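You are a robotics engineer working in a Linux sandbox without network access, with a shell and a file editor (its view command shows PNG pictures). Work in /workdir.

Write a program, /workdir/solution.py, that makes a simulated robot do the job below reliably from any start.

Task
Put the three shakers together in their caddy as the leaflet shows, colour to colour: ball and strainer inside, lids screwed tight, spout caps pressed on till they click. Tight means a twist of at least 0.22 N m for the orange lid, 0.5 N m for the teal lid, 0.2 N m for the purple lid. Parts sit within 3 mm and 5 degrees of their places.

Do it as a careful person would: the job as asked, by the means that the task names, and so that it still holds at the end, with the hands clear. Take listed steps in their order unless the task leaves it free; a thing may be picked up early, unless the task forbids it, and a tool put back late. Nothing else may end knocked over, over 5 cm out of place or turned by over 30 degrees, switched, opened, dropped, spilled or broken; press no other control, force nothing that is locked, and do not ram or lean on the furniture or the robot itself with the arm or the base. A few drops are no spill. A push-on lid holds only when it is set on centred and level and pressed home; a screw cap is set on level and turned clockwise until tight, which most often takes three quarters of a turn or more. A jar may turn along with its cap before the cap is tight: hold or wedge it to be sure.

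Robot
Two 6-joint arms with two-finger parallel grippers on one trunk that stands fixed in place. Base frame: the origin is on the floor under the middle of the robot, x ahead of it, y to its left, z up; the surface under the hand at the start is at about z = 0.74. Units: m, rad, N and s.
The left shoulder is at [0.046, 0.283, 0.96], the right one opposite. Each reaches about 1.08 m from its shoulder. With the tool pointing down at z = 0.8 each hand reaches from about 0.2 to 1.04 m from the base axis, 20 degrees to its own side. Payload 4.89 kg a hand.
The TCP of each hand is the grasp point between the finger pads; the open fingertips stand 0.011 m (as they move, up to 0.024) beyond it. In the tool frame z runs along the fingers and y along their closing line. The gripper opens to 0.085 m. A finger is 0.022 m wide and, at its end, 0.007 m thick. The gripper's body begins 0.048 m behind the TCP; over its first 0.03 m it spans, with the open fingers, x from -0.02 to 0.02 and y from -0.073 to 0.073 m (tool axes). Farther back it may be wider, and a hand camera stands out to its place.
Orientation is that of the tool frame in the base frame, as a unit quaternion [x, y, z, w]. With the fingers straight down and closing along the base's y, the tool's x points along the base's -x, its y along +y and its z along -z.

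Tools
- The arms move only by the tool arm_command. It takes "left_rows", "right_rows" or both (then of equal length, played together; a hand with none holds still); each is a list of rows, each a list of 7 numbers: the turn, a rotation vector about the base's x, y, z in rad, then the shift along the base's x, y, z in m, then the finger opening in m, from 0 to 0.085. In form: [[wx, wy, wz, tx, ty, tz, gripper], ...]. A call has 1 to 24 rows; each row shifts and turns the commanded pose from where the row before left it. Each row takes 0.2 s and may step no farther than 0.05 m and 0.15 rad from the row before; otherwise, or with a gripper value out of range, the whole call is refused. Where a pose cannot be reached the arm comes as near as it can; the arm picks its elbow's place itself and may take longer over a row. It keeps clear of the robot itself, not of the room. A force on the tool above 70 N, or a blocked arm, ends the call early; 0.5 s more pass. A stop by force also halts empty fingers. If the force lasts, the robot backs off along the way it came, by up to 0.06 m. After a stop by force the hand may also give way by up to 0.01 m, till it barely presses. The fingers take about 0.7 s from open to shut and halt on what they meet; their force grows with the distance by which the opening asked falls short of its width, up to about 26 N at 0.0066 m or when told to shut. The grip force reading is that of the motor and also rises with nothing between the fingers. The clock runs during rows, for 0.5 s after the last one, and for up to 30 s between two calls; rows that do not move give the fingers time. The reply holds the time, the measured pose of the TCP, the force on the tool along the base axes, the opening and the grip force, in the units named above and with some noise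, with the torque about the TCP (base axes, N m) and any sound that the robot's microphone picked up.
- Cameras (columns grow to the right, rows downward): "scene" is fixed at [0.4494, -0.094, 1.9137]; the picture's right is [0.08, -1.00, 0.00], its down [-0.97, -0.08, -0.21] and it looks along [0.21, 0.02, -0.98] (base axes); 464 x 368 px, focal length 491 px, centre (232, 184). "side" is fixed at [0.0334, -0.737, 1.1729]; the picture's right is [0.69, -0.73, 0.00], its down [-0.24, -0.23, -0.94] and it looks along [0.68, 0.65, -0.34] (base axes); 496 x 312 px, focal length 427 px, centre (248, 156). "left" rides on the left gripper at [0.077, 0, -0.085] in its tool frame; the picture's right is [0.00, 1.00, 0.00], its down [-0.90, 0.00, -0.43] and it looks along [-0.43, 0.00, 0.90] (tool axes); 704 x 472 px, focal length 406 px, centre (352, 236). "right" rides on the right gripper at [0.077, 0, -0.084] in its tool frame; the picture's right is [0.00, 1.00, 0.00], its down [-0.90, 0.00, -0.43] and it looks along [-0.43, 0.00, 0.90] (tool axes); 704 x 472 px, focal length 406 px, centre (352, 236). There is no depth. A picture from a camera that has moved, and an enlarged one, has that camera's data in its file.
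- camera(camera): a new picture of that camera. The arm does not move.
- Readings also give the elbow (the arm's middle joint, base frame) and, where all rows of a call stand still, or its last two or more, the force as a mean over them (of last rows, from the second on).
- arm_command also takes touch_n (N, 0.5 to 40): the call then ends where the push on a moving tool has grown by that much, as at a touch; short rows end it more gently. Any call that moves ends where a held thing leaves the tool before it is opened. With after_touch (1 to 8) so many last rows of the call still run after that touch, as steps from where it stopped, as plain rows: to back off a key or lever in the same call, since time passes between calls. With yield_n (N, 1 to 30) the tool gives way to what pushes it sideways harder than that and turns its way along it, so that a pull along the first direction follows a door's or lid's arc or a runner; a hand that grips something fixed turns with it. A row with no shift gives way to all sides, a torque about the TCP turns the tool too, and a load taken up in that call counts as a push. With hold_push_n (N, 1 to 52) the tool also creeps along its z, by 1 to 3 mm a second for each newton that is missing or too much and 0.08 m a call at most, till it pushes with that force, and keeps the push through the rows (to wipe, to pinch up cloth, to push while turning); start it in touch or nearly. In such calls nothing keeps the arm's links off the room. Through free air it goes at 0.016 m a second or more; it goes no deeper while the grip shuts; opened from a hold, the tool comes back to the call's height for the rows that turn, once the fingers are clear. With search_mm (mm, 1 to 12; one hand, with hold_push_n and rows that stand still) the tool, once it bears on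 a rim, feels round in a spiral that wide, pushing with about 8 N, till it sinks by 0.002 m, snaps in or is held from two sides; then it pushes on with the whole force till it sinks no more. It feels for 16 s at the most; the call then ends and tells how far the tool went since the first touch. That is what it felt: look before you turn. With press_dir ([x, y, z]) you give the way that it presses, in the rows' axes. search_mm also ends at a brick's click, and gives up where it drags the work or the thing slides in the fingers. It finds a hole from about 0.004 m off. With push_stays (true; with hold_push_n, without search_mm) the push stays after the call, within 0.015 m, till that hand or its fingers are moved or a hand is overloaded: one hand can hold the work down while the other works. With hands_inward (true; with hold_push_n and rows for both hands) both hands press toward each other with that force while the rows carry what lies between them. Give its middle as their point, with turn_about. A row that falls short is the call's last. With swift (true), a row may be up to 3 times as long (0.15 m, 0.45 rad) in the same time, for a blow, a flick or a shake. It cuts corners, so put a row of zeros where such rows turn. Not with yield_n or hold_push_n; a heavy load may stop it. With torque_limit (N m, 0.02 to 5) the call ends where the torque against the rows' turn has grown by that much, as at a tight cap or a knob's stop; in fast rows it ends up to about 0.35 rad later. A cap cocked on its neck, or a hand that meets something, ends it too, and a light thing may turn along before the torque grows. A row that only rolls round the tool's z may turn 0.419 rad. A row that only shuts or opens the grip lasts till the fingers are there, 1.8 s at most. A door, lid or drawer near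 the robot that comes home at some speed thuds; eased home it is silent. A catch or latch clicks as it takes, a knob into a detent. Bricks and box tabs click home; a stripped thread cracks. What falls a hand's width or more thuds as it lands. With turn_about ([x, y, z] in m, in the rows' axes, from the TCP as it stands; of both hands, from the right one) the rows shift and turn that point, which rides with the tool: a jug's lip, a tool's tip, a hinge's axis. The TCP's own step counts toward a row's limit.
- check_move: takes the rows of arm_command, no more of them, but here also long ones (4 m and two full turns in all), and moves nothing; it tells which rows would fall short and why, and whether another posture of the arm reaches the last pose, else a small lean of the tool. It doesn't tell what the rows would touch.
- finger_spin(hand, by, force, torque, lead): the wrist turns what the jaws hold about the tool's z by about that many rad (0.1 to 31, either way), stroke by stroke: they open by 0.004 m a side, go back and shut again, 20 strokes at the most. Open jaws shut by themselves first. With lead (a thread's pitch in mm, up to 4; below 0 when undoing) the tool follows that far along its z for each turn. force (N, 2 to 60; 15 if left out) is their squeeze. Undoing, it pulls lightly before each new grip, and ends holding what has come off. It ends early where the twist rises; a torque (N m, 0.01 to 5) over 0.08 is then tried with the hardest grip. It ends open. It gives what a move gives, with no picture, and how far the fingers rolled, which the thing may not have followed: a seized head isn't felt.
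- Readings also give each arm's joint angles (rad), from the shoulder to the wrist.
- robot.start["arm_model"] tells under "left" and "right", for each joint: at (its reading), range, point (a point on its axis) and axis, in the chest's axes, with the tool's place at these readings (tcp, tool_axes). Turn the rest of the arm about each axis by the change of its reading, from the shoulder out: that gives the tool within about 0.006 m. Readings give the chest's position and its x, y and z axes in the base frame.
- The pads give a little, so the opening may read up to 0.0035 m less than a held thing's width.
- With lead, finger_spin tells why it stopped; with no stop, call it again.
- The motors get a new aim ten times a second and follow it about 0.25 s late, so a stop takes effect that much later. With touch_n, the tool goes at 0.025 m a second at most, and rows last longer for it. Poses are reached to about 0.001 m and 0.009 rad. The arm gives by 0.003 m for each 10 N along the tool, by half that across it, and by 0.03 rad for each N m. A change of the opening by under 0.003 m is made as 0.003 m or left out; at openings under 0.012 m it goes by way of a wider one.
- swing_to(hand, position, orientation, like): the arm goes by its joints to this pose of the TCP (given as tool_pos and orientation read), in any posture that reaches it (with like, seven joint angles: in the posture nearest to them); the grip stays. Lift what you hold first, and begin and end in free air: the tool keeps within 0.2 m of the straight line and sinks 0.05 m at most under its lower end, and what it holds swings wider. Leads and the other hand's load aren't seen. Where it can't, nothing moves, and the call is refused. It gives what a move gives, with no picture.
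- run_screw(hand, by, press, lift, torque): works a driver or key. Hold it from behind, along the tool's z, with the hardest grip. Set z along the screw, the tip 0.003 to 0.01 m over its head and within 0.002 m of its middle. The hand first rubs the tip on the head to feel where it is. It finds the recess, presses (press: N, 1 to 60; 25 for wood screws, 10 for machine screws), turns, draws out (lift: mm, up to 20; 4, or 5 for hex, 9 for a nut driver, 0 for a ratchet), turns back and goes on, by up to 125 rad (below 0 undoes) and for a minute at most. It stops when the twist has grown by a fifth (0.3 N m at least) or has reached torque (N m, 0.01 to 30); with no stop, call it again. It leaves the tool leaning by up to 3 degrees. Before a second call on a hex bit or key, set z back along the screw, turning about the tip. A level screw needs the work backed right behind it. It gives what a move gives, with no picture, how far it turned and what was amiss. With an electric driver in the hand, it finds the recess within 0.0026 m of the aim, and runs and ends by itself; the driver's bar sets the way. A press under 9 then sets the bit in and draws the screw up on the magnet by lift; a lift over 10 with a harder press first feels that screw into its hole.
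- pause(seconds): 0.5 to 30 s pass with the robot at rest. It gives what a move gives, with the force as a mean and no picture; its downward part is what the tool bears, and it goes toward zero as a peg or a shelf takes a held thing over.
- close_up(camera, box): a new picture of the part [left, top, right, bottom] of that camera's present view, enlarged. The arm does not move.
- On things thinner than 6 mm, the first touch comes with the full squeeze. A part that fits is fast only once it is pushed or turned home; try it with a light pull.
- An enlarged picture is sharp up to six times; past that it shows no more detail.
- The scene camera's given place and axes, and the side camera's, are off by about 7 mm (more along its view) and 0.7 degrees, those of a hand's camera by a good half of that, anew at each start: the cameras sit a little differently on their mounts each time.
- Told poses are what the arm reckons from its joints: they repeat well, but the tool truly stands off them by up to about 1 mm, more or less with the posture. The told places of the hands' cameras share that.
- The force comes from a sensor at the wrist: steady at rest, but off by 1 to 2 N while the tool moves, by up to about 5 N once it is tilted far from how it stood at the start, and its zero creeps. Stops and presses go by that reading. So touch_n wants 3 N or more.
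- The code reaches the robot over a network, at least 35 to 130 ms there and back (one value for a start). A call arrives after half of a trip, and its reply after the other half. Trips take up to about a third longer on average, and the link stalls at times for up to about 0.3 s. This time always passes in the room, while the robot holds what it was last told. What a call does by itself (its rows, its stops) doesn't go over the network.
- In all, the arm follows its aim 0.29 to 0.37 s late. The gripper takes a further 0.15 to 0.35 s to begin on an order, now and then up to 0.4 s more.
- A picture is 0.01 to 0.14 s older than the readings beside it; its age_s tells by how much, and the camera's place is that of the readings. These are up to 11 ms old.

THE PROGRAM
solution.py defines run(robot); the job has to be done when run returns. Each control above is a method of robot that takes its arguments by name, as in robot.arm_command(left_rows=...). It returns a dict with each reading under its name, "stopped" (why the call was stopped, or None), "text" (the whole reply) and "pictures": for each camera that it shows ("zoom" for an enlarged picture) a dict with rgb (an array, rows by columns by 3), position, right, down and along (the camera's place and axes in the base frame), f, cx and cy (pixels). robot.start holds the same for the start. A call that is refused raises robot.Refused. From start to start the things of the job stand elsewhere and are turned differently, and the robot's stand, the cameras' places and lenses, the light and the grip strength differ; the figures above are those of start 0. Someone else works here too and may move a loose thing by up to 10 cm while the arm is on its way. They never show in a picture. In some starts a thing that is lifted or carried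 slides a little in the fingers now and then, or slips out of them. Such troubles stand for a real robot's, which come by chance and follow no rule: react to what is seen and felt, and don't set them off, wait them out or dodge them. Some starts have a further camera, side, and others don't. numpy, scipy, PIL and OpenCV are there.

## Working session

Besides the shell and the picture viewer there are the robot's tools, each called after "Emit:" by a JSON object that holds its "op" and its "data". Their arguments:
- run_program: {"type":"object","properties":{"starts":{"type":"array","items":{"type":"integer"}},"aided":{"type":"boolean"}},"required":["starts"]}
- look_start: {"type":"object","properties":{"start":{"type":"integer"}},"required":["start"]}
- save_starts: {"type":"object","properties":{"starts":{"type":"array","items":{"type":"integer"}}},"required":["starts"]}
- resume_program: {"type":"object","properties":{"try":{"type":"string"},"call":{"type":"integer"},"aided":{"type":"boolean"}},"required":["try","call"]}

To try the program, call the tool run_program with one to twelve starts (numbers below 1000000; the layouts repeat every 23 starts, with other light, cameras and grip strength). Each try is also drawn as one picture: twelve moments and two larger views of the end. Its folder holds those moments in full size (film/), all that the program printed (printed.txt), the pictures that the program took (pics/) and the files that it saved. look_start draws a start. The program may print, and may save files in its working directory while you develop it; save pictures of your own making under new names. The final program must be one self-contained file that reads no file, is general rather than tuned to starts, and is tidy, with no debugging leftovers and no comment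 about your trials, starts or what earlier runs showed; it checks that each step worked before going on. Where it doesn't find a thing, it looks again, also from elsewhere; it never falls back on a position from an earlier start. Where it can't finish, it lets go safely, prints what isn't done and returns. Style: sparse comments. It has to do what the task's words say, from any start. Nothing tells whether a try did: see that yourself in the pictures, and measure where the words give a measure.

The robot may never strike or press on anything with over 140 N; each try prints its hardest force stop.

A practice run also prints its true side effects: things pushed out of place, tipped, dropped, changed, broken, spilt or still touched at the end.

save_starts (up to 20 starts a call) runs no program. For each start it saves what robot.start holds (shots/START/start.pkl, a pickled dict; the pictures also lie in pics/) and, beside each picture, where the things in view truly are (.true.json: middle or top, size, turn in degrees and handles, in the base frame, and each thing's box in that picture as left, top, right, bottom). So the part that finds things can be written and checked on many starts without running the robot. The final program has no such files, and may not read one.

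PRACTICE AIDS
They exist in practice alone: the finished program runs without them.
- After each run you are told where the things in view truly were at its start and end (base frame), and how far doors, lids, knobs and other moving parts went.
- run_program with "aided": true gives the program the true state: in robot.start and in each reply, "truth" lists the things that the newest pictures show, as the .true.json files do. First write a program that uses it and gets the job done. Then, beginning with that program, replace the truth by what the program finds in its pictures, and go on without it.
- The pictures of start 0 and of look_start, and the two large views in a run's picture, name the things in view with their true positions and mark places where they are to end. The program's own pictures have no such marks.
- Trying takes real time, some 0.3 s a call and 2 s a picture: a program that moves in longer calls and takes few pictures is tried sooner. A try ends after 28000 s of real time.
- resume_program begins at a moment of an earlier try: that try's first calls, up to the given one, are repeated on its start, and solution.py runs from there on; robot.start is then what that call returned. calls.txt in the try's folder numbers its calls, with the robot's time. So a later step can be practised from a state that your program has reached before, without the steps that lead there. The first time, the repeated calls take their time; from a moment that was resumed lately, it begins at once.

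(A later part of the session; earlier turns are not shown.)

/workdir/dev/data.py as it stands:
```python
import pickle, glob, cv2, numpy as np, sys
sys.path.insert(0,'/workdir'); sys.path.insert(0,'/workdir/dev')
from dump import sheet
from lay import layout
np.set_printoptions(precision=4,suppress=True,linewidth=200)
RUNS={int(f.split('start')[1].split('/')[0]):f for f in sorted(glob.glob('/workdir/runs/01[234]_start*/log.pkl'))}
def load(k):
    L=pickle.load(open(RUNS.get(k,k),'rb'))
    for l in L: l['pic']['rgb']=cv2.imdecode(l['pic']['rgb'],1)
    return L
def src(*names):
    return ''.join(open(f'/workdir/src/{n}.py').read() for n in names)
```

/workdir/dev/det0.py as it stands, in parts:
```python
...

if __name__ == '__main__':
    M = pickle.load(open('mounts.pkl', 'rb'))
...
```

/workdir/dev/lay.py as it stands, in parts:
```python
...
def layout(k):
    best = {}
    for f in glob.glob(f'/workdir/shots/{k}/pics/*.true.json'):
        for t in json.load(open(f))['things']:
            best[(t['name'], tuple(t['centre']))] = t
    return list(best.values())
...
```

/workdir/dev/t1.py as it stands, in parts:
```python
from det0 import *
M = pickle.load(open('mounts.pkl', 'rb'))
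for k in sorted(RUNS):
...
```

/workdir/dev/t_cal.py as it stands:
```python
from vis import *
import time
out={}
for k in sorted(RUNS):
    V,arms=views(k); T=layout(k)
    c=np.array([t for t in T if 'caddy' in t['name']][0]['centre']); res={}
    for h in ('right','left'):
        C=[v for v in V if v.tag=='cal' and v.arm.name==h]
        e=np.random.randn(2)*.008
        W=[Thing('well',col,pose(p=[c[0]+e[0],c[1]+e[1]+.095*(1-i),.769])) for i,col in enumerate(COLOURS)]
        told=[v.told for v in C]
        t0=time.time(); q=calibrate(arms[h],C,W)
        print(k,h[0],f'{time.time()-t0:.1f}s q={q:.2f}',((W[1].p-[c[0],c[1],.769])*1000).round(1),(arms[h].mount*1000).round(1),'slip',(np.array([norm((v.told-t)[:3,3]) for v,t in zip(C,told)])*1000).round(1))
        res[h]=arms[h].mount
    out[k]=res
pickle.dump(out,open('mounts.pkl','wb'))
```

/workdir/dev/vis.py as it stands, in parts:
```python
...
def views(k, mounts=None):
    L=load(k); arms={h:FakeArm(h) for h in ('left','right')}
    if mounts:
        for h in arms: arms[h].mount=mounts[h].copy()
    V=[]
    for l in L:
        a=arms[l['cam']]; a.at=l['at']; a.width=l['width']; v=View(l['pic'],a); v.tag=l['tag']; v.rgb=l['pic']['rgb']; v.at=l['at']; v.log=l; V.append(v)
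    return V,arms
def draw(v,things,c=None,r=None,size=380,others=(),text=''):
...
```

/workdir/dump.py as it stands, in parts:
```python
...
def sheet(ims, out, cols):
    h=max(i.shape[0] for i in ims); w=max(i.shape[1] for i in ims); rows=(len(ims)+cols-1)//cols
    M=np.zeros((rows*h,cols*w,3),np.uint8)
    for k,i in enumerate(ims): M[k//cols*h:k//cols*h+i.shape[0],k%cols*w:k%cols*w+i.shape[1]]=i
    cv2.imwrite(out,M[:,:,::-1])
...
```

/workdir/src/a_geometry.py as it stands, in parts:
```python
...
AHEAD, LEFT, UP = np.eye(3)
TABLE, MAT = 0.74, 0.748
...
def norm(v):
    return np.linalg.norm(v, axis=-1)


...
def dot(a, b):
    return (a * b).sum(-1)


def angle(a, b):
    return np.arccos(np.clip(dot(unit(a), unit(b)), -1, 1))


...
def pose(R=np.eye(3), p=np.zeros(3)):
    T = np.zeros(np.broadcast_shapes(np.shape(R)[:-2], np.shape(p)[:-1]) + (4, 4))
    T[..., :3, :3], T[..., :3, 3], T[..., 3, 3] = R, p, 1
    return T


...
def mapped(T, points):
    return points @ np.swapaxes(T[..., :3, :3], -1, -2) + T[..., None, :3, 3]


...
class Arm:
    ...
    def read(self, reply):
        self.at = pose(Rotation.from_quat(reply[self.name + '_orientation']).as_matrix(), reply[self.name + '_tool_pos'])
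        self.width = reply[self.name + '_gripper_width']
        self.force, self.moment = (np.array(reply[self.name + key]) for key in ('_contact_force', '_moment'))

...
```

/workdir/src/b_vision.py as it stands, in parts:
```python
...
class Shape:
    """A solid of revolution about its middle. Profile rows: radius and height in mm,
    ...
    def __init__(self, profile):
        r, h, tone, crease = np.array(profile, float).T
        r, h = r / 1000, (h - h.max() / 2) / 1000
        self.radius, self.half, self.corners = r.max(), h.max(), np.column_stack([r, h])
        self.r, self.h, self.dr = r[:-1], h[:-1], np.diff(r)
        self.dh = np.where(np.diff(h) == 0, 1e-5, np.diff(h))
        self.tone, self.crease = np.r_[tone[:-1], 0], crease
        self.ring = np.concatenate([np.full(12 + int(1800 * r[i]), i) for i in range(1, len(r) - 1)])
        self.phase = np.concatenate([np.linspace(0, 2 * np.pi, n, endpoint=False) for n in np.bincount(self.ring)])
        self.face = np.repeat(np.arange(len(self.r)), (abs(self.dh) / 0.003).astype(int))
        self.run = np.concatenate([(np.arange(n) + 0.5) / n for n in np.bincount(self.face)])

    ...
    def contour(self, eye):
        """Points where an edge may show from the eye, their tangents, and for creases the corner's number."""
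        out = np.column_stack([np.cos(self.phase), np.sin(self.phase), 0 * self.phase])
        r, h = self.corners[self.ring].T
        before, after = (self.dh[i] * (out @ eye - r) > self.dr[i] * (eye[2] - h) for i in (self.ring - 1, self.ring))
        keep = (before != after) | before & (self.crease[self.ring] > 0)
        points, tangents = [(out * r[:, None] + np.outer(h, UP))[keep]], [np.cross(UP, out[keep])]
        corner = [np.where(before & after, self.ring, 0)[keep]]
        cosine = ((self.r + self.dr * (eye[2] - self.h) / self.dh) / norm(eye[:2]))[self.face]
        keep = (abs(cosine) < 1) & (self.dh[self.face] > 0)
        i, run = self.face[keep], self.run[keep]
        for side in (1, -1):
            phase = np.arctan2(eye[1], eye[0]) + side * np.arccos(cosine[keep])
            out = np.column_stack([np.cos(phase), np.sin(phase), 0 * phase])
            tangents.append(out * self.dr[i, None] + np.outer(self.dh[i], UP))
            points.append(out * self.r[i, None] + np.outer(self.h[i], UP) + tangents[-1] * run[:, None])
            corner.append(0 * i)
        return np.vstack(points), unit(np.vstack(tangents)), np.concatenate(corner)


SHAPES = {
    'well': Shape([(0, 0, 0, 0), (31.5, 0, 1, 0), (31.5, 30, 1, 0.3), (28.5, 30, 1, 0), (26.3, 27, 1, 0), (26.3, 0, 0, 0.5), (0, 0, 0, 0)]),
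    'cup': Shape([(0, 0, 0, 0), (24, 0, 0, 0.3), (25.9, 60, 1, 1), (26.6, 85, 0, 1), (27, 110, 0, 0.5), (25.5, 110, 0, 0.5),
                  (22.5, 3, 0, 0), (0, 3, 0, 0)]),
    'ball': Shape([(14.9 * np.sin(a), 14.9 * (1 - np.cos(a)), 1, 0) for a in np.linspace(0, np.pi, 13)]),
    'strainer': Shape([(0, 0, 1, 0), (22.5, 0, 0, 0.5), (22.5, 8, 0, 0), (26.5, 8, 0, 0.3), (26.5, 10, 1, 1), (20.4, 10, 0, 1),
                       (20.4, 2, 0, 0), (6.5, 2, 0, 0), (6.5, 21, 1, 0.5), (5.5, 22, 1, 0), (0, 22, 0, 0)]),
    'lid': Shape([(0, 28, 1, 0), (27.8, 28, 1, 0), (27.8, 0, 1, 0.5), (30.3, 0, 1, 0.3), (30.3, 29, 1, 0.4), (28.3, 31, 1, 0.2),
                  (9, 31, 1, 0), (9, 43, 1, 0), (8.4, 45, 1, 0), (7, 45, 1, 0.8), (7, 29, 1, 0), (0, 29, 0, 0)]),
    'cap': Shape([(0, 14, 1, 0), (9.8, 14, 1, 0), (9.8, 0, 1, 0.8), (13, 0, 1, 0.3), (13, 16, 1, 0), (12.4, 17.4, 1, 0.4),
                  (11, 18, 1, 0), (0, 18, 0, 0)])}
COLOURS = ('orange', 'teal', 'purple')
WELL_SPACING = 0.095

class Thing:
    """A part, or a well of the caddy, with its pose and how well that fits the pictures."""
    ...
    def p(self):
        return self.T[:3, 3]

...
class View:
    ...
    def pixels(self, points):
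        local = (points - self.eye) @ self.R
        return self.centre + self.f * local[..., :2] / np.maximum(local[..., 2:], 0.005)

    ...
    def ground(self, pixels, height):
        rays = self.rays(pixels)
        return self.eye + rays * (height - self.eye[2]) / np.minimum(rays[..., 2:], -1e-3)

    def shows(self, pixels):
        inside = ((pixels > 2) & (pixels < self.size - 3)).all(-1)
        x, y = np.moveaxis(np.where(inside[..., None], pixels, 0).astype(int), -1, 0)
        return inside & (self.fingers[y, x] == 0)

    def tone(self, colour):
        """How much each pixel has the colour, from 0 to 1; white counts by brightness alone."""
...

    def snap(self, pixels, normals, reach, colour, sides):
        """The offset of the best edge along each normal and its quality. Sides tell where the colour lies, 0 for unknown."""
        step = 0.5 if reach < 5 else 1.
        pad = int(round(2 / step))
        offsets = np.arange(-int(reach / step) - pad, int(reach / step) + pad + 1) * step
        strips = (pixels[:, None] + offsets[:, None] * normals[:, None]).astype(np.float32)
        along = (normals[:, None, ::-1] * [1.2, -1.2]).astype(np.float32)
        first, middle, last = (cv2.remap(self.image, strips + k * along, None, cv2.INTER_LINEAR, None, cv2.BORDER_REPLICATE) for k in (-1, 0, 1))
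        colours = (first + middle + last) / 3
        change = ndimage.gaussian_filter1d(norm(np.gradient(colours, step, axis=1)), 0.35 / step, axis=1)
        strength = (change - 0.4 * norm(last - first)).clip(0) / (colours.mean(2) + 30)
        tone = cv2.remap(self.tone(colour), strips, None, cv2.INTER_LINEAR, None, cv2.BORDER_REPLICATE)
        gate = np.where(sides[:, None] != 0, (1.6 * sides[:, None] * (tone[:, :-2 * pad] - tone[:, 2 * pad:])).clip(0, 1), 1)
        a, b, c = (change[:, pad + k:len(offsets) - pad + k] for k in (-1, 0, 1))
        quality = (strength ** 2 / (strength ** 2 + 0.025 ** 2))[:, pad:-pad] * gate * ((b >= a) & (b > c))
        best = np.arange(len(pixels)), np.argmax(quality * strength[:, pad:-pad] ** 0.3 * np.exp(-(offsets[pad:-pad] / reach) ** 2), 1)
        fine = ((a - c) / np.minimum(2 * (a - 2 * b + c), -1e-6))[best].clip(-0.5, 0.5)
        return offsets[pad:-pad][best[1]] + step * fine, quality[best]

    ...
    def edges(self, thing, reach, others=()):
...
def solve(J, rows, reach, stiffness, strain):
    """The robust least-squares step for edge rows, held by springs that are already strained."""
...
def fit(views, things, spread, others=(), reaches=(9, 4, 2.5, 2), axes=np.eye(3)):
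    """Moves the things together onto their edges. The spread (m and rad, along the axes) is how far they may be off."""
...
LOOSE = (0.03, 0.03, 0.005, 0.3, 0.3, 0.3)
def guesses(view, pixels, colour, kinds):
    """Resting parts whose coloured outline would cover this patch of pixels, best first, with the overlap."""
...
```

```bash
cd /workdir && python - <<'EOF'
s = open('src/b_vision.py').read()
s = s.replace('''    def snap(self, pixels''', '''    def mask(self, colour):
        if colour != 'white':
            return self.tone(colour) > 0.5
        light = np.log(self.image + 12)
        small = cv2.resize((light * 40).astype(np.uint8), None, fx=0.25, fy=0.25, interpolation=cv2.INTER_AREA)
        around = cv2.resize(cv2.medianBlur(small, 41).astype(np.float32), self.size.tolist()) / 40
        warmth, wood = (x[..., 0] - x[..., 2] for x in (light, around))
        ridge = cv2.morphologyEx(light[..., 2], cv2.MORPH_TOPHAT, np.ones((27, 27)))
        return (light[..., 2] - around[..., 2] > 0.16) & (ridge > 0.12) & ((wood < 0.22) | (warmth < wood - 0.15))

    def patches(self, colour, known):
        """Pixels of each patch of the colour that shows whole and belongs to no known thing, largest first."""
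        mask = self.mask(colour).astype(np.uint8)
        for thing in known:
            if thing.colour == colour or colour == 'white' and thing.kind == 'cup':
                hull = cv2.convexHull(self.pixels(mapped(thing.T, thing.shape.cloud * 1.08)).astype(np.int32))
                cv2.polylines(cv2.fillConvexPoly(mask, hull, 0), [hull], True, 0, 5)
        mask = cv2.morphologyEx(mask & (self.fingers == 0), cv2.MORPH_CLOSE, np.ones((3, 3)))
        found = []
        for outline in cv2.findContours(mask, cv2.RETR_EXTERNAL, cv2.CHAIN_APPROX_NONE)[0]:
            border = outline[:, 0]
            size = np.ptp(border, axis=0).max() * norm(self.ground(border.mean(0), MAT) - self.eye) / self.f
            cut = np.mean([~self.shows(border + d) for d in ((2, 2), (-2, 2))])
            if len(border) > 25 and 0.018 < size < 0.16 and cut < 0.1:
                filled = cv2.drawContours(0 * mask, [cv2.convexHull(outline) if colour == 'white' else outline], 0, 1, -1)
                found.append(cv2.findNonZero(filled)[:, 0])
        return sorted(found, key=len, reverse=True)

    def snap(self, pixels''')
s = s.replace('''        self.face = np.repeat''', '''        self.out = np.column_stack([np.cos(self.phase), np.sin(self.phase), 0 * self.phase])
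        self.cloud = self.out * r[self.ring, None] + np.outer(h[self.ring], UP)
        self.face = np.repeat''')
s = s.replace('''        out = np.column_stack([np.cos(self.phase), np.sin(self.phase), 0 * self.phase])
        r, h = self.corners[self.ring].T
        before, after = (self.dh[i] * (out @ eye - r)''', '''        r, h = self.corners[self.ring].T
        before, after = (self.dh[i] * (self.out @ eye - r)''')
s = s.replace('''[(out * r[:, None] + np.outer(h, UP))[keep]], [np.cross(UP, out[keep])]''', '''[self.cloud[keep]], [np.cross(UP, self.out[keep])]''')
open('src/b_vision.py', 'w').write(s)
EOF
cat > dev/det1.py <<'EOF'
from vis import *
import time
KINDS = {**dict.fromkeys(COLOURS, ('cup', 'lid', 'cap')), 'yellow': ('ball',), 'white': ('strainer',)}
def tkind(t): return t['name'].split()[-1]
def tcol(t): return {'mixing':'yellow'}.get(t['name'].split()[0], t['name'].split()[0])
def wells_of(c, yaw=-90):
    d=np.array([-np.cos(np.radians(yaw)),-np.sin(np.radians(yaw)),0])
    return [Thing('well',col,pose(p=np.r_[c[:2],.769]+d*.095*(1-i))) for i,col in enumerate(COLOURS)]
def plausible(p, c):
    dx, dy = p[:2]-c[:2]
    return abs(dx)<.4 and abs(dy)<.6 and not (dx>.18 and abs(dy)<.215)
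if __name__ == '__main__':
    M = pickle.load(open('mounts.pkl', 'rb')); out=[]
    for k in map(int, sys.argv[1:]) if sys.argv[1:] else sorted(RUNS):
        V, arms = views(k, M[k]); T = layout(k); c=np.array([t for t in T if 'caddy' in t['name']][0]['centre']); W=wells_of(c)
        t0=time.time()
        for i,v in enumerate(V):
            known=list(W)
            for colour,kinds in KINDS.items():
                for px in v.patches(colour,known):
                    if not any(plausible(v.ground(px.mean(0),z),c) for z in (.755,.82)): continue
                    G=[g for g in guesses(v,px,colour,kinds) if plausible(g[1].p,c)]
                    if not G or G[0][0]<.4: continue
                    H=[g for g in G[:8] if g[0]>G[0][0]-.25]
                    for iou,t in H: t.iou=iou; fit([v],[t],LOOSE,known)
                    H=sorted([t for _,t in H],key=lambda t:-t.score); t=H[0]
                    cand=[x for x in T if tkind(x)==t.kind and tcol(x)==colour]; x=min(cand,key=lambda x:norm(t.p-x['centre']))
                    e=t.p-x['centre']; rival=max([h.score for h in H if h.kind!=t.kind or angle(h.axis,t.axis)>.6],default=-99)
                    out.append(dict(k=k,i=i,tag=v.tag,kind=t.kind,colour=colour,e=e,tilt=np.degrees(t.tilt),ttilt=x['tilt'],share=t.share,score=t.score,rival=rival,iou=t.iou,best=G[0][0],T=t.T,truth=tuple(x['centre']),dist=norm(t.p-v.eye)))
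                    if t.share>.4: known.append(t)
        print(k,f'{(time.time()-t0)/len(V):.2f}s per view')
    pickle.dump(out,open('det.pkl','wb'))
EOF
cat > dev/det1r.py <<'EOF'
import pickle, numpy as np
np.set_printoptions(precision=2,suppress=True,linewidth=200)
D=pickle.load(open('det.pkl','rb'))
for kind in ('cup','lid','cap','ball','strainer'):
    A=[d for d in D if d['kind']==kind]
    near=[d for d in A if np.linalg.norm(d['e'])<.015]; far=[d for d in A if np.linalg.norm(d['e'])>=.015]
    good=[d for d in near if kind=='ball' or abs(d['tilt']-d['ttilt'])<20]; wrong=[d for d in near if not(kind=='ball' or abs(d['tilt']-d['ttilt'])<20)]
    print(kind,'good',len(good),'share',np.percentile([d['share'] for d in good],[1,5,25,50]),'iou',np.percentile([d['iou'] for d in good],[1,5,50]),'score',np.percentile([d['score'] for d in good],[1,5,50]))
    E=np.array([d['e'] for d in good])*1000; print('    err mean',E.mean(0),'sd',E.std(0),'tilt err',np.percentile([abs(d['tilt']-d['ttilt']) for d in good],[50,90]))
    print('    wrong stance',len(wrong),'share',np.sort([d['share'] for d in wrong])[::-1][:12],'lead',np.sort([d['score']-d['rival'] for d in wrong])[::-1][:8])
    print('    false',len(far),'share',np.sort([d['share'] for d in far])[::-1][:16])
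EOF
cd dev && time python det1.py && python det1r.py
```

```text
0 0.48s per view
1 0.35s per view
4 0.48s per view
5 0.55s per view
6 0.46s per view
9 0.51s per view
10 0.38s per view
11 0.44s per view
14 0.41s per view
17 0.40s per view
18 0.38s per view
21 0.41s per view
cup good 139 share [0.52 0.56 0.61 0.67] iou [0.25 0.37 0.75] score [15.71 19.02 36.46]
    err mean [-1.82 -0.72  0.62] sd [2.56 1.91 2.3 ] tilt err [1.02 1.91]
    wrong stance 0 share [] lead []
    false 7 share [0.43 0.4  0.39 0.32 0.21 0.19 0.15]
lid good 147 share [0.61 0.66 0.73 0.78] iou [0.8  0.85 0.93] score [29.24 36.94 54.  ]
    err mean [-0.58 -0.3   0.78] sd [1.48 0.9  1.8 ] tilt err [0.31 0.7 ]
    wrong stance 0 share [] lead []
    false 1 share [0.46]
cap good 187 share [0.63 0.67 0.75 0.8 ] iou [0.74 0.79 0.89] score [17.57 19.18 26.03]
    err mean [ 1.62 -1.36 -2.94] sd [2.68 2.35 2.85] tilt err [ 1.95 10.36]
    wrong stance 26 share [0.9  0.88 0.87 0.87 0.86 0.86 0.86 0.85 0.85 0.85 0.84 0.84] lead [21.09 18.42 16.68 14.63 12.56 10.24 10.19  9.04]
    false 20 share [0.89 0.88 0.87 0.8  0.69 0.69 0.63 0.62 0.62 0.59 0.59 0.59 0.56 0.55 0.52 0.41]
ball good 263 share [0.63 0.69 0.77 0.82] iou [0.8  0.87 0.96] score [11.43 13.93 20.66]
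    err mean [ 1.01 -0.75 -2.04] sd [2.34 2.2  3.07] tilt err [ 3.66 10.05]
    wrong stance 0 share [] lead []
    false 7 share [0.21 0.21 0.19 0.15 0.08 0.08 0.05]
strainer good 202 share [0.45 0.67 0.81 0.84] iou [0.46 0.64 0.87] score [ 5.03 32.68 72.47]
    err mean [-0.33 -0.16 -0.33] sd [1.59 1.54 1.87] tilt err [0.69 1.2 ]
    wrong stance 15 share [0.6  0.6  0.57 0.49 0.45 0.41 0.39 0.37 0.37 0.33 0.33 0.32] lead [23.63 21.46 20.45 18.07 17.69 16.03 14.7  13.06]
    false 591 share [0.76 0.72 0.71 0.69 0.69 0.63 0.62 0.62 0.57 0.57 0.54 0.52 0.52 0.52 0.52 0.51]
real	2m52.233s
user	2m51.056s
sys	0m1.880s
```

```bash
cd /workdir/dev && cat > ba.py <<'EOF'
from det1 import *
import re
M = pickle.load(open('mounts.pkl', 'rb')); D = pickle.load(open('det.pkl','rb'))
def rows_of(v,t,others,reach=2):
    R=v.edges(t,reach,others)
    loc=(R[:,:3]-t.p)@t.T[:3,:3]; r=norm(loc[:,:2]); rad=np.c_[loc[:,:2]/r[:,None],0*r]@t.T[:3,:3].T
    C=t.shape.corners; q=np.c_[r,loc[:,2]]; d=np.diff(C,axis=0)
    u=(dot(q[:,None]-C[:-1],d)/dot(d,d)).clip(0,1); f=norm(C[:-1]+u[...,None]*d-q[:,None]).argmin(1); u=u[np.arange(len(f)),f]
    Wt=np.zeros((len(f),len(C))); Wt[np.arange(len(f)),f]=1-u; Wt[np.arange(len(f)),f+1]=u
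    return R,np.stack([Wt*dot(R[:,3:6],rad)[:,None],Wt*(R[:,3:6]@t.axis)[:,None]],-1).reshape(len(f),2*len(C))
if __name__=='__main__':
  kinds=list(SHAPES); off={}; n=0
  for kd in kinds: off[kd]=n; n+=2*len(SHAPES[kd].corners)
  HS=np.zeros((n,n)); gS=np.zeros(n); keep={}; cnt=np.zeros(n)
  for k in sorted(RUNS):
    V,arms=views(k,M[k]); T=layout(k); cad=[t for t in T if 'caddy' in t['name']][0]; c=np.array(cad['centre']); W=wells_of(c,cad['yaw'])
    fit([v for v in V if v.tag=='cal'],W,(.003,.003,1e-4,1e-4,1e-4,.02))
    groups=[(W,[v for v in V if v.tag=='cal'],(.003,.003,1e-4,1e-4,1e-4,.02),None)]
    for x in T:
        ds=[d for d in D if d['k']==k and d['truth']==tuple(x['centre']) and norm(d['e'])<.012 and d['share']>.5 and d['dist']<.36 and (d['kind']=='ball' or abs(d['tilt']-d['ttilt'])<12)]
        if not ds: continue
        d=min(ds,key=lambda d:d['dist']); t=Thing(d['kind'],d['colour'],d['T'].copy()); vs=[V[d['i']] for d in ds]; sp=(.01,.01,.005,.3,.3,.3); z=None
        if x['tilt']==0 or t.kind=='ball':
            g=min((.74,.748),key=lambda g:abs(g-(x['centre'][2]-t.shape.half))); t.T=pose(p=[*t.p[:2],g+t.shape.half]); sp=(.01,.01,2e-4 if t.kind!='ball' else 1e-3,.002,.002,.002)
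        fit(vs,[t],sp); groups.append(([t],vs,sp,x))
    allthings=[t for g in groups for t in g[0]]
    nl=12+6*len(groups)+3*len(V); H=np.zeros((nl+n,nl+n)); g=np.zeros(nl+n); prior=[]
    Js=[];Rs=[]
    for gi,(ts,vs,sp,x) in enumerate(groups):
        piv=np.mean([t.p for t in ts],0)
        for v in vs:
            for t in ts:
                R,S=rows_of(v,t,allthings); J=np.zeros((len(R),nl+n)); P,sl=R[:,:3],R[:,3:6]; a=6*(v.arm.name=='right')
                J[:,a:a+6]=np.c_[-sl@v.R,-np.cross(P-v.eye,sl)@v.R]; J[:,12+6*gi:18+6*gi]=np.c_[sl,np.cross(P-piv,sl)]
                b=12+6*len(groups)+3*V.index(v); J[:,b:b+3]=-sl
                J[:,nl+off[t.kind]:nl+off[t.kind]+S.shape[1]]=S; Js.append(J); Rs.append(R)
    J=np.vstack(Js); R=np.vstack(Rs); sp=np.r_[([.004]*3+[.01]*3)*2,np.concatenate([g[2] for g in groups]),[.0004]*3*len(V)]
    keep[k]=(J.astype(np.float32),R,sp,nl)
  s=np.zeros(n); loc={k:np.zeros(keep[k][3]) for k in keep}
  for scale in (3,1.5,1,.7,.6):
    HS=np.eye(n)*(2/.0015)**2; gS=np.zeros(n); parts={}; cnt=np.zeros(n)
    for k,(J,R,sp,nl) in keep.items():
        res=R[:,6]-J@np.r_[loc[k],s]; w=R[:,7]*R[:,8]/(1+(res/scale)**2); H=(J.T*w)@J; g=J.T@(w*R[:,6]); A=np.linalg.inv(H[:nl,:nl]+np.diag((2/sp)**2)); B=H[:nl,nl:]
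        HS+=H[nl:,nl:]-B.T@A@B; gS+=g[nl:]-B.T@A@g[:nl]; parts[k]=(A,B,g[:nl]); cnt+=(abs(J[:,nl:])>1).T@w
    s=np.linalg.solve(HS,gS)
    for k,(A,B,g) in parts.items(): loc[k]=A@(g-B@s)
  sd=2*np.sqrt(np.diag(np.linalg.inv(HS)))
  for kd in kinds:
    C=SHAPES[kd].corners; print(kd)
    for i in range(1,len(C)-1):
        j=off[kd]+2*i
        print(f'   ({C[i,0]*1000:5.1f},{(C[i,1]+SHAPES[kd].half)*1000:5.1f}) dr {s[j]*1000:5.2f}±{sd[j]*1000:.2f} dh {s[j+1]*1000:5.2f}±{sd[j+1]*1000:.2f}  n {cnt[j]:.0f}')
  print('mount change mean',np.mean([loc[k][:12] for k in loc],0)*1000,'sd',np.std([loc[k][:12] for k in loc],0)*1000)
  print('mounts mean',np.mean([np.r_[M[k]['left'],M[k]['right']]+loc[k][:12] for k in loc],0)*1000)
  pickle.dump({k:{'left':M[k]['left']+loc[k][:6],'right':M[k]['right']+loc[k][6:12]} for k in loc},open('mounts_ba.pkl','wb'))
EOF
time python ba.py
```

```text
well
   ( 31.5,  0.0) dr  0.03±0.03 dh  0.63±0.16  n 11041
   ( 31.5, 30.0) dr -0.09±0.01 dh -0.70±0.15  n 15780
   ( 28.5, 30.0) dr -1.03±0.55 dh -0.83±0.66  n 798
   ( 26.3, 27.0) dr  0.07±0.04 dh  0.65±0.19  n 3053
   ( 26.3,  0.0) dr  0.25±0.04 dh  1.72±0.17  n 4105
cup
   ( 24.0,  0.0) dr -0.06±0.07 dh  0.47±0.25  n 1163
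   ( 25.9, 60.0) dr  0.31±0.04 dh -1.22±0.19  n 2724
   ( 26.6, 85.0) dr  0.25±0.04 dh -0.60±0.19  n 2166
   ( 27.0,110.0) dr -0.15±0.04 dh  0.22±0.19  n 1060
   ( 25.5,110.0) dr -0.10±0.06 dh  0.02±0.21  n 428
   ( 22.5,  3.0) dr -0.00±1.50 dh -0.00±1.50  n 0
ball
   (  3.9,  0.5) dr -0.00±1.50 dh  0.00±1.50  n 0
   (  7.4,  2.0) dr -0.01±1.26 dh  0.10±0.92  n 8
   ( 10.5,  4.4) dr  0.31±0.77 dh  0.24±0.85  n 127
   ( 12.9,  7.4) dr  0.08±0.31 dh -0.18±0.57  n 548
   ( 14.4, 11.0) dr -0.31±0.12 dh -1.07±0.46  n 1139
   ( 14.9, 14.9) dr -0.04±0.03 dh  0.52±0.43  n 1254
   ( 14.4, 18.8) dr  0.10±0.10 dh -0.23±0.42  n 1313
   ( 12.9, 22.3) dr -0.47±0.23 dh  0.42±0.45  n 1058
   ( 10.5, 25.4) dr  0.01±0.51 dh -0.08±0.57  n 337
   (  7.5, 27.8) dr  0.13±1.12 dh -0.31±0.78  n 42
   (  3.9, 29.3) dr -0.05±1.43 dh -0.13±0.99  n 2
strainer
   ( 22.5,  0.0) dr -0.43±0.31 dh  0.61±0.47  n 92
   ( 22.5,  8.0) dr  0.00±1.50 dh -0.00±1.50  n 0
   ( 26.5,  8.0) dr -0.04±0.05 dh  0.60±0.25  n 1520
   ( 26.5, 10.0) dr  0.13±0.02 dh -0.36±0.17  n 4657
   ( 20.4, 10.0) dr -0.09±0.02 dh -0.16±0.17  n 3896
   ( 20.4,  2.0) dr -0.00±1.50 dh -0.00±1.50  n 0
   (  6.5,  2.0) dr  0.02±0.13 dh -0.05±1.48  n 285
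   (  6.5, 21.0) dr -0.18±0.03 dh  0.31±0.18  n 1854
   (  5.5, 22.0) dr  0.15±0.79 dh -0.12±0.55  n 49
lid
   ( 27.8, 28.0) dr  0.00±1.50 dh  0.00±1.50  n 0
   ( 27.8,  0.0) dr  0.00±1.50 dh  0.00±1.50  n 0
   ( 30.3,  0.0) dr  0.12±0.05 dh -0.50±0.24  n 2055
   ( 30.3, 29.0) dr  0.25±0.03 dh -0.65±0.21  n 3559
   ( 28.3, 31.0) dr -0.17±0.05 dh  0.20±0.22  n 994
   (  9.0, 31.0) dr -0.09±0.20 dh -0.02±1.48  n 77
   (  9.0, 43.0) dr -0.01±0.15 dh  0.13±0.94  n 114
   (  8.4, 45.0) dr  0.04±0.20 dh -0.97±0.28  n 160
   (  7.0, 45.0) dr -0.17±0.04 dh -0.28±0.22  n 806
   (  7.0, 29.0) dr -0.00±1.50 dh -0.00±1.50  n 0
cap
   (  9.8, 14.0) dr -0.00±1.50 dh -0.00±1.50  n 0
   (  9.8,  0.0) dr  0.20±0.58 dh  0.18±0.39  n 11
   ( 13.0,  0.0) dr -0.50±0.05 dh  0.03±0.20  n 2030
   ( 13.0, 16.0) dr -0.34±0.04 dh  0.29±0.27  n 1631
   ( 12.4, 17.4) dr  0.05±0.03 dh -0.37±0.19  n 2060
   ( 11.0, 18.0) dr  0.71±0.88 dh -0.50±0.30  n 60
mount change mean [ 0.0026 -0.8062  0.1918 -3.7795 -0.0614 -0.2453  0.0898 -1.2674  0.2003 -4.3178 -0.5439  1.6112] sd [0.3735 0.409  0.3467 1.6147 1.2061 3.1921 0.5793 0.6682 0.2153 1.9596 1.6336 1.9549]
mounts mean [-1.0319  0.5038  0.7837 -0.985  -1.9688  0.1192  0.7769 -0.4686 -0.4273  1.1684 -0.8385  0.4462]
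real	0m22.671s
user	0m26.020s
sys	0m1.038s
```

```bash
cd /workdir/dev && cat > show.py <<'EOF'
from det1 import *
M = pickle.load(open('mounts.pkl', 'rb')); D = pickle.load(open('det.pkl','rb'))
sel=[d for d in D if eval(sys.argv[1],{'np':np,'norm':norm},d)]
n=int(sys.argv[2]); size=int(sys.argv[3]); both=len(sys.argv)>4
sel=[sel[i] for i in np.unique(np.linspace(0,len(sel)-1,n).astype(int))]; ims=[]; last=None
for d in sel:
    if last!=d['k']: V,_=views(d['k'],M[d['k']]); last=d['k']
    t=Thing(d['kind'],d['colour'],d['T']); r=np.hypot(t.shape.radius,t.shape.half)*(1.15 if both else 1.6)
    if both: ims.append(draw(V[d['i']],[],t.p,r,size))
    ims.append(draw(V[d['i']],[t],t.p,r,size,text=f"{d['k']}.{d['i']} {d['kind']} {d['tilt']:.0f}/{d['ttilt']} s{d['share']:.2f} {d['score']:.0f}/{d['rival']:.0f}"))
sheet(ims,'/workdir/tmp/a.png',1600//size)
EOF
python show.py "kind in ('cap','lid','strainer') and dist<.2 and share>.6 and norm(e)<.008 and k in (6,11) and (ttilt>5 or kind=='lid')" 12 260 1
```

```text
(no output)
```

View /workdir/tmp/a.png

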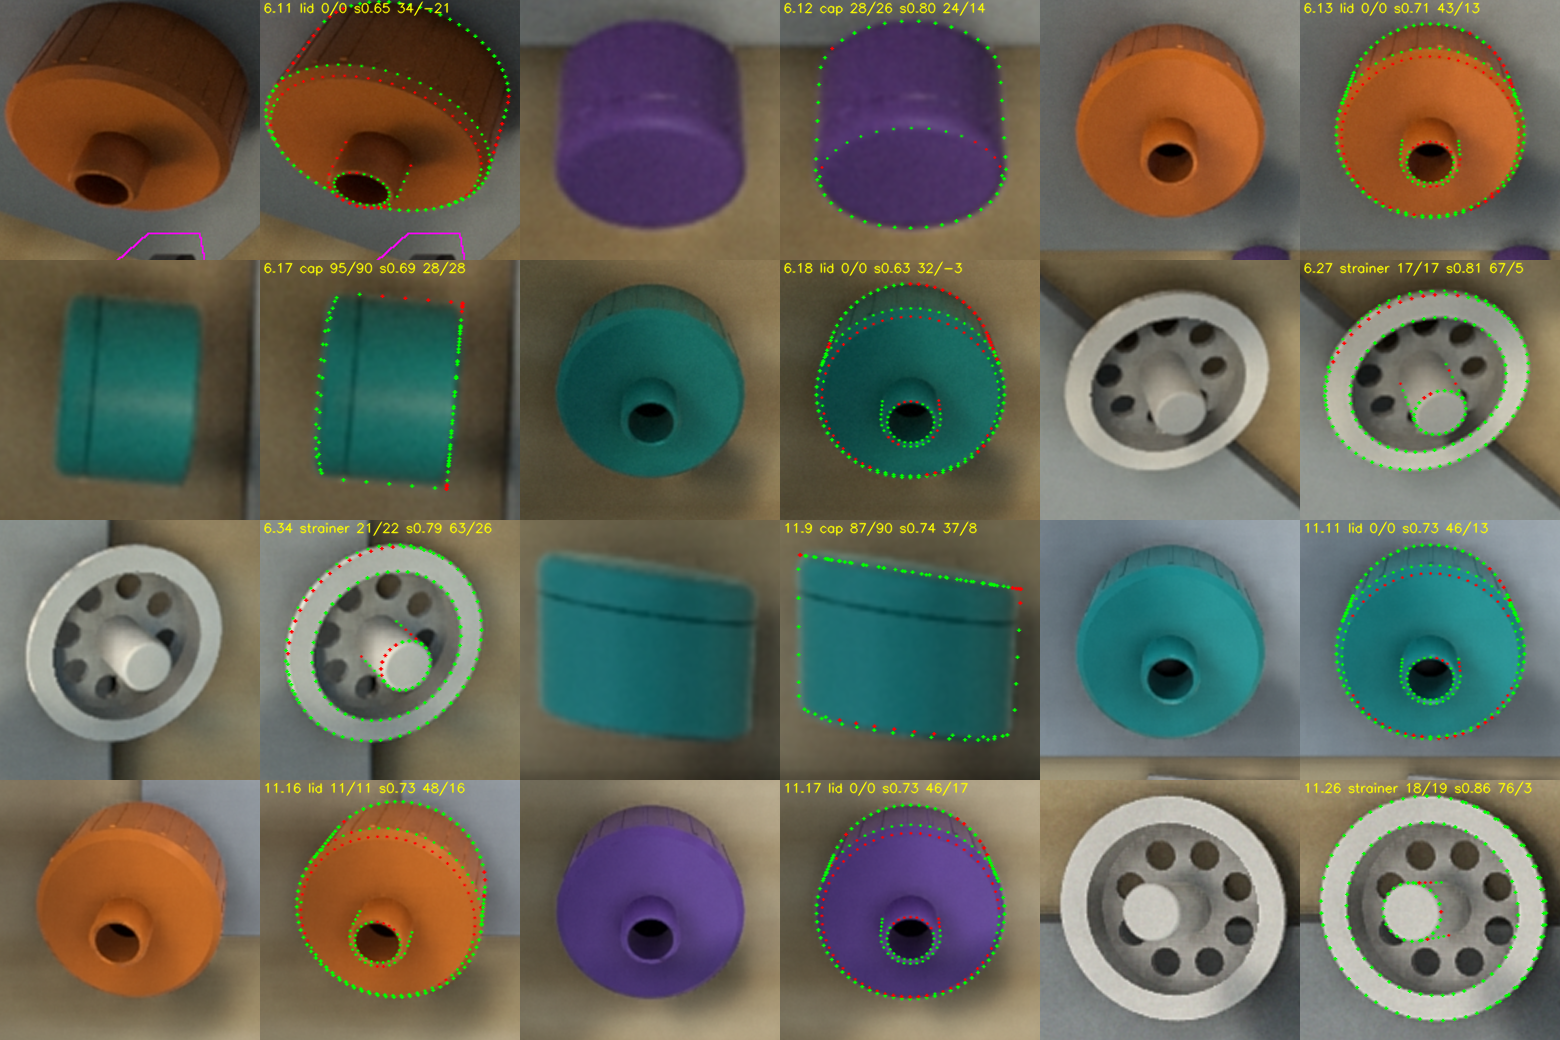

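```bash
cd /workdir && python - <<'EOF'
s = open('src/b_vision.py').read()
a = s.index("SHAPES = {"); b = s.index("COLOURS = ")
s = s[:a] + '''SHAPES = {
    'well': Shape([(0, 0, 0, 0), (31.5, 0, 0, 0), (31.5, 0.6, 1, 0), (31.5, 29, 1, 0.3), (30.5, 30, 1, 0), (28, 30, 1, 0), (26.4, 28, 1, 0),
                   (26.4, 1.7, 0, 0.5), (0, 1.7, 0, 0)]),
    'cup': Shape([(0, 0, 0, 0), (23.9, 0, 0, 0.3), (26.2, 58.6, 1, 1), (26.85, 84.2, 0, 1), (26.85, 110, 0, 0.5), (25.4, 110, 0, 0.5),
                  (22.5, 3, 0, 0), (0, 3, 0, 0)]),
    'ball': Shape([(14.8 * np.sin(a), 14.8 * (1 - np.cos(a)), 1, 0) for a in np.linspace(0, np.pi, 13)]),
    'strainer': Shape([(0, 0, 1, 0), (22, 0, 0, 0.5), (22, 8.3, 0, 0), (26.5, 8.3, 0, 0.3), (26.6, 9.8, 1, 1), (20.3, 10, 0, 1),
                       (20.3, 2, 0, 0), (6.4, 2, 0, 0), (6.35, 21.4, 1, 0.5), (5.7, 22, 1, 0), (0, 22, 0, 0)]),
    'lid': Shape([(0, 28, 1, 0), (27.8, 28, 1, 0), (27.8, 0, 1, 0.5), (30.45, 0, 1, 0.3), (30.5, 28.7, 1, 0.4), (28.2, 31.5, 1, 0),
                  (9, 31.5, 1, 0), (9, 43, 1, 0), (8.3, 45, 1, 0), (6.8, 45, 1, 0.8), (6.8, 29, 1, 0), (0, 29, 0, 0)]),
    'cap': Shape([(0, 14, 1, 0), (9.8, 14, 1, 0), (9.8, 0, 1, 0.8), (12.5, 0, 1, 0.3), (12.65, 16.3, 1, 0), (12.4, 17.2, 1, 0.4),
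                  (11.5, 18, 1, 0), (0, 18, 0, 0)])}
''' + s[b:]
open('src/b_vision.py', 'w').write(s)
EOF
cd dev && python t_cal.py && python ba.py
```

```text
0 r 0.4s q=0.93 [-0.4 -0.7  0.3] [ 5.6 -1.  -4.8  4.4 -0.  -0. ] slip [0.2 0.1 0.1 0.1]
0 l 0.5s q=0.93 [ 0.4 -1.  -0.3] [ 1.9 -1.9 -4.   2.9 -2.7 -3.1] slip [0.2 0.1 0.1 0.1]
1 r 0.2s q=0.93 [-0.2 -0.3  0.2] [ 0.7  0.8  1.  -3.3 -2.6 -5.4] slip [0.2 0.1 0.1 0.1]
1 l 0.2s q=0.91 [ 0.2 -2.  -0.4] [-2.7  2.3  2.2  1.7 -1.1  3. ] slip [0.2 0.2 0.2 0.2]
4 r 0.2s q=0.91 [-0.1 -0.5 -0.1] [-0.2 -1.  -7.   0.9  3.4  4.7] slip [0.2 0.1 0.1 0.1]
4 l 0.2s q=0.92 [-1.2  0.1 -0.2] [-1.5 -0.7 -5.5 -0.7  6.8 11.5] slip [0.1 0.1 0.1 0.1]
5 r 0.2s q=0.94 [-0.1  0.1  0.3] [-3.3  0.1 -2.6  2.5  0.6  2.7] slip [0.5 0.1 0.3 0.2]
5 l 0.2s q=0.84 [-1.  -1.6  0.6] [ 0.9  3.3  9.8 -3.9  1.4  4.2] slip [0.5 0.1 0.3 0.1]
6 r 0.2s q=0.87 [ 0.  -0.4  0.2] [ 0.3 -4.6  3.  -0.6  1.8 -0.4] slip [0.3 0.2 0.1 0.3]
6 l 0.2s q=0.90 [ 0.2  0.1 -0.2] [-3.1 -0.7  2.1 -1.9 -4.   3.3] slip [0.6 0.2 0.3 0.2]
9 r 0.2s q=0.92 [ 0.7 -0.2  0.2] [-2.7 -4.6 -2.6 -1.  -2.1 -1.6] slip [0.5 0.3 0.4 0.3]
9 l 0.2s q=0.92 [-0.9  0.   0.7] [-3.1  0.3  5.  -1.  -3.7  3.5] slip [0.3 0.2 0.3 0.2]
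10 r 0.2s q=0.91 [ 0.4 -0.2  0.2] [-0.3 -0.8 -1.3  3.9 -3.9  0.5] slip [0.1 0.1 0.1 0.1]
10 l 0.2s q=0.88 [-1.6 -0.8  0.1] [-1.3 -3.6 -0.2 -6.1 -1.2  5.9] slip [0.2 0.1 0.1 0.1]
11 r 0.2s q=0.92 [-0.7 -0.4 -0.2] [ 0.3  4.4 -0.4  0.6 -4.8 -1.7] slip [0.2 0.  0.1 0. ]
11 l 0.2s q=0.92 [ 1.1  0.3 -0.2] [-2.1  4.5 -3.2 -0.7 -2.9 -2.8] slip [0.1 0.1 0.2 0. ]
14 r 0.2s q=0.90 [0.7 0.2 0.6] [ 0.6 -1.  -3.1  0.7 -4.3 -3. ] slip [0.4 0.2 0.1 0.2]
14 l 0.2s q=0.91 [-0.6 -0.5 -0.4] [ 1.9 -1.6 -0.3  4.2 -0.8  0.4] slip [0.4 0.3 0.3 0.3]
17 r 0.2s q=0.91 [ 0.5 -0.4  0.4] [ 2.6 -0.6 -0.1  0.5  0.6 -1.5] slip [0.4 0.2 0.1 0.2]
17 l 0.2s q=0.92 [-0.1  0.7 -0.1] [ 1.2  2.7 -0.1 -4.7 -5.9 -0.6] slip [0.1 0.2 0.2 0.2]
18 r 0.2s q=0.92 [ 1.2 -1.1  0.4] [ 1.8  1.5  8.2  1.2  1.  -1.2] slip [0.1 0.1 0.2 0.1]
18 l 0.2s q=0.91 [-0.9 -0.2  0.4] [-0.5  2.3  9.9  2.7 -8.5 -1.7] slip [0.2 0.1 0.2 0.2]
21 r 0.2s q=0.77 [-0.5 -0.5  0.6] [ 4.1  3.4  4.4  7.7  2.5 -2.4] slip [0.3 0.2 0.3 0.3]
21 l 0.3s q=0.76 [-0.5 -0.9  0.1] [-1.9 -1.1 -5.9  3.9 -8.5 -2.5] slip [0.2 0.2 0.3 0.2]
well
   ( 31.5,  0.0) dr -0.03±0.03 dh  0.43±0.17  n 5473
   ( 31.5,  0.6) dr  0.05±0.04 dh  0.00±1.50  n 3198
   ( 31.5, 29.0) dr -0.09±0.01 dh  0.27±0.15  n 14771
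   ( 30.5, 30.0) dr  0.11±0.71 dh -0.08±0.63  n 954
   ( 28.0, 30.0) dr -0.24±0.75 dh -0.57±0.84  n 556
   ( 26.4, 28.0) dr -0.02±0.04 dh -0.32±0.18  n 3270
   ( 26.4,  1.7) dr  0.15±0.03 dh  0.05±0.16  n 6958
cup
   ( 23.9,  0.0) dr -0.01±0.07 dh  0.23±0.23  n 1276
   ( 26.2, 58.6) dr  0.08±0.04 dh -0.40±0.19  n 2860
   ( 26.9, 84.2) dr  0.06±0.04 dh -0.23±0.18  n 2268
   ( 26.9,110.0) dr  0.05±0.04 dh  0.13±0.18  n 1397
   ( 25.4,110.0) dr -0.20±0.05 dh  0.10±0.19  n 571
   ( 22.5,  3.0) dr -0.00±1.50 dh  0.00±1.50  n 0
ball
   (  3.8,  0.5) dr  0.00±1.50 dh -0.00±1.50  n 0
   (  7.4,  2.0) dr  0.03±1.25 dh  0.05±0.92  n 9
   ( 10.5,  4.3) dr  0.25±0.78 dh  0.16±0.85  n 125
   ( 12.8,  7.4) dr  0.20±0.31 dh -0.07±0.58  n 547
   ( 14.3, 11.0) dr -0.24±0.12 dh -1.07±0.46  n 1142
   ( 14.8, 14.8) dr  0.05±0.03 dh  0.60±0.43  n 1248
   ( 14.3, 18.6) dr  0.20±0.10 dh -0.17±0.42  n 1294
   ( 12.8, 22.2) dr -0.36±0.23 dh  0.50±0.45  n 1066
   ( 10.5, 25.3) dr  0.10±0.50 dh  0.06±0.57  n 347
   (  7.4, 27.6) dr  0.25±1.12 dh -0.20±0.78  n 42
   (  3.8, 29.1) dr -0.04±1.43 dh -0.09±0.99  n 2
strainer
   ( 22.0,  0.0) dr -0.14±0.31 dh  0.89±0.44  n 126
   ( 22.0,  8.3) dr -0.00±1.50 dh  0.00±1.50  n 0
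   ( 26.5,  8.3) dr -0.07±0.06 dh  0.39±0.25  n 1470
   ( 26.6,  9.8) dr  0.03±0.02 dh  0.01±0.17  n 4711
   ( 20.3, 10.0) dr  0.01±0.02 dh  0.03±0.17  n 3943
   ( 20.3,  2.0) dr  0.00±1.50 dh -0.00±1.50  n 0
   (  6.4,  2.0) dr  0.09±0.13 dh -0.04±1.47  n 298
   (  6.3, 21.4) dr -0.03±0.02 dh  0.10±0.17  n 1930
   (  5.7, 22.0) dr  0.14±0.98 dh -0.01±0.62  n 40
lid
   ( 27.8, 28.0) dr  0.00±1.50 dh  0.00±1.50  n 0
   ( 27.8,  0.0) dr  0.00±1.50 dh -0.00±1.50  n 0
   ( 30.4,  0.0) dr -0.05±0.05 dh -0.31±0.24  n 2102
   ( 30.5, 28.7) dr  0.05±0.03 dh -0.10±0.22  n 3491
   ( 28.2, 31.5) dr -0.05±0.33 dh -0.36±0.35  n 419
   (  9.0, 31.5) dr -0.10±0.23 dh -0.02±1.48  n 58
   (  9.0, 43.0) dr  0.01±0.16 dh  0.20±0.89  n 100
   (  8.3, 45.0) dr  0.20±0.23 dh -0.89±0.29  n 150
   (  6.8, 45.0) dr  0.04±0.04 dh -0.08±0.22  n 824
   (  6.8, 29.0) dr -0.00±1.50 dh -0.00±1.50  n 0
cap
   (  9.8, 14.0) dr -0.00±1.50 dh  0.00±1.50  n 0
   (  9.8,  0.0) dr  0.16±0.53 dh -0.15±0.39  n 10
   ( 12.5,  0.0) dr -0.06±0.05 dh  0.03±0.21  n 2051
   ( 12.7, 16.3) dr -0.01±0.04 dh  0.14±0.39  n 1381
   ( 12.4, 17.2) dr  0.19±0.03 dh -0.41±0.19  n 1863
   ( 11.5, 18.0) dr  0.35±0.35 dh -0.49±0.28  n 249
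mount change mean [-0.1362 -0.0978 -0.0503 -1.2082  0.5272 -1.4859 -0.0054 -0.3369  0.0017 -0.8846 -0.2024  1.3208] sd [0.2907 0.3828 0.2994 1.1762 0.9233 2.183  0.3944 0.5079 0.1961 1.1735 0.9063 1.4513]
mounts mean [-1.0014  0.3768  0.7779 -1.5134 -2.0685  0.2826  0.7802 -0.6114 -0.4386  0.5735 -0.8431  0.5582]
```

```bash
cd /workdir/dev && python show.py "(kind=='cap' and (abs(tilt-ttilt)>20 or norm(e)>.015) and share>.55) or (kind in('strainer','lid','cup') and norm(e)>.015 and share>.52)" 48 200
```

```text
(no output)
```

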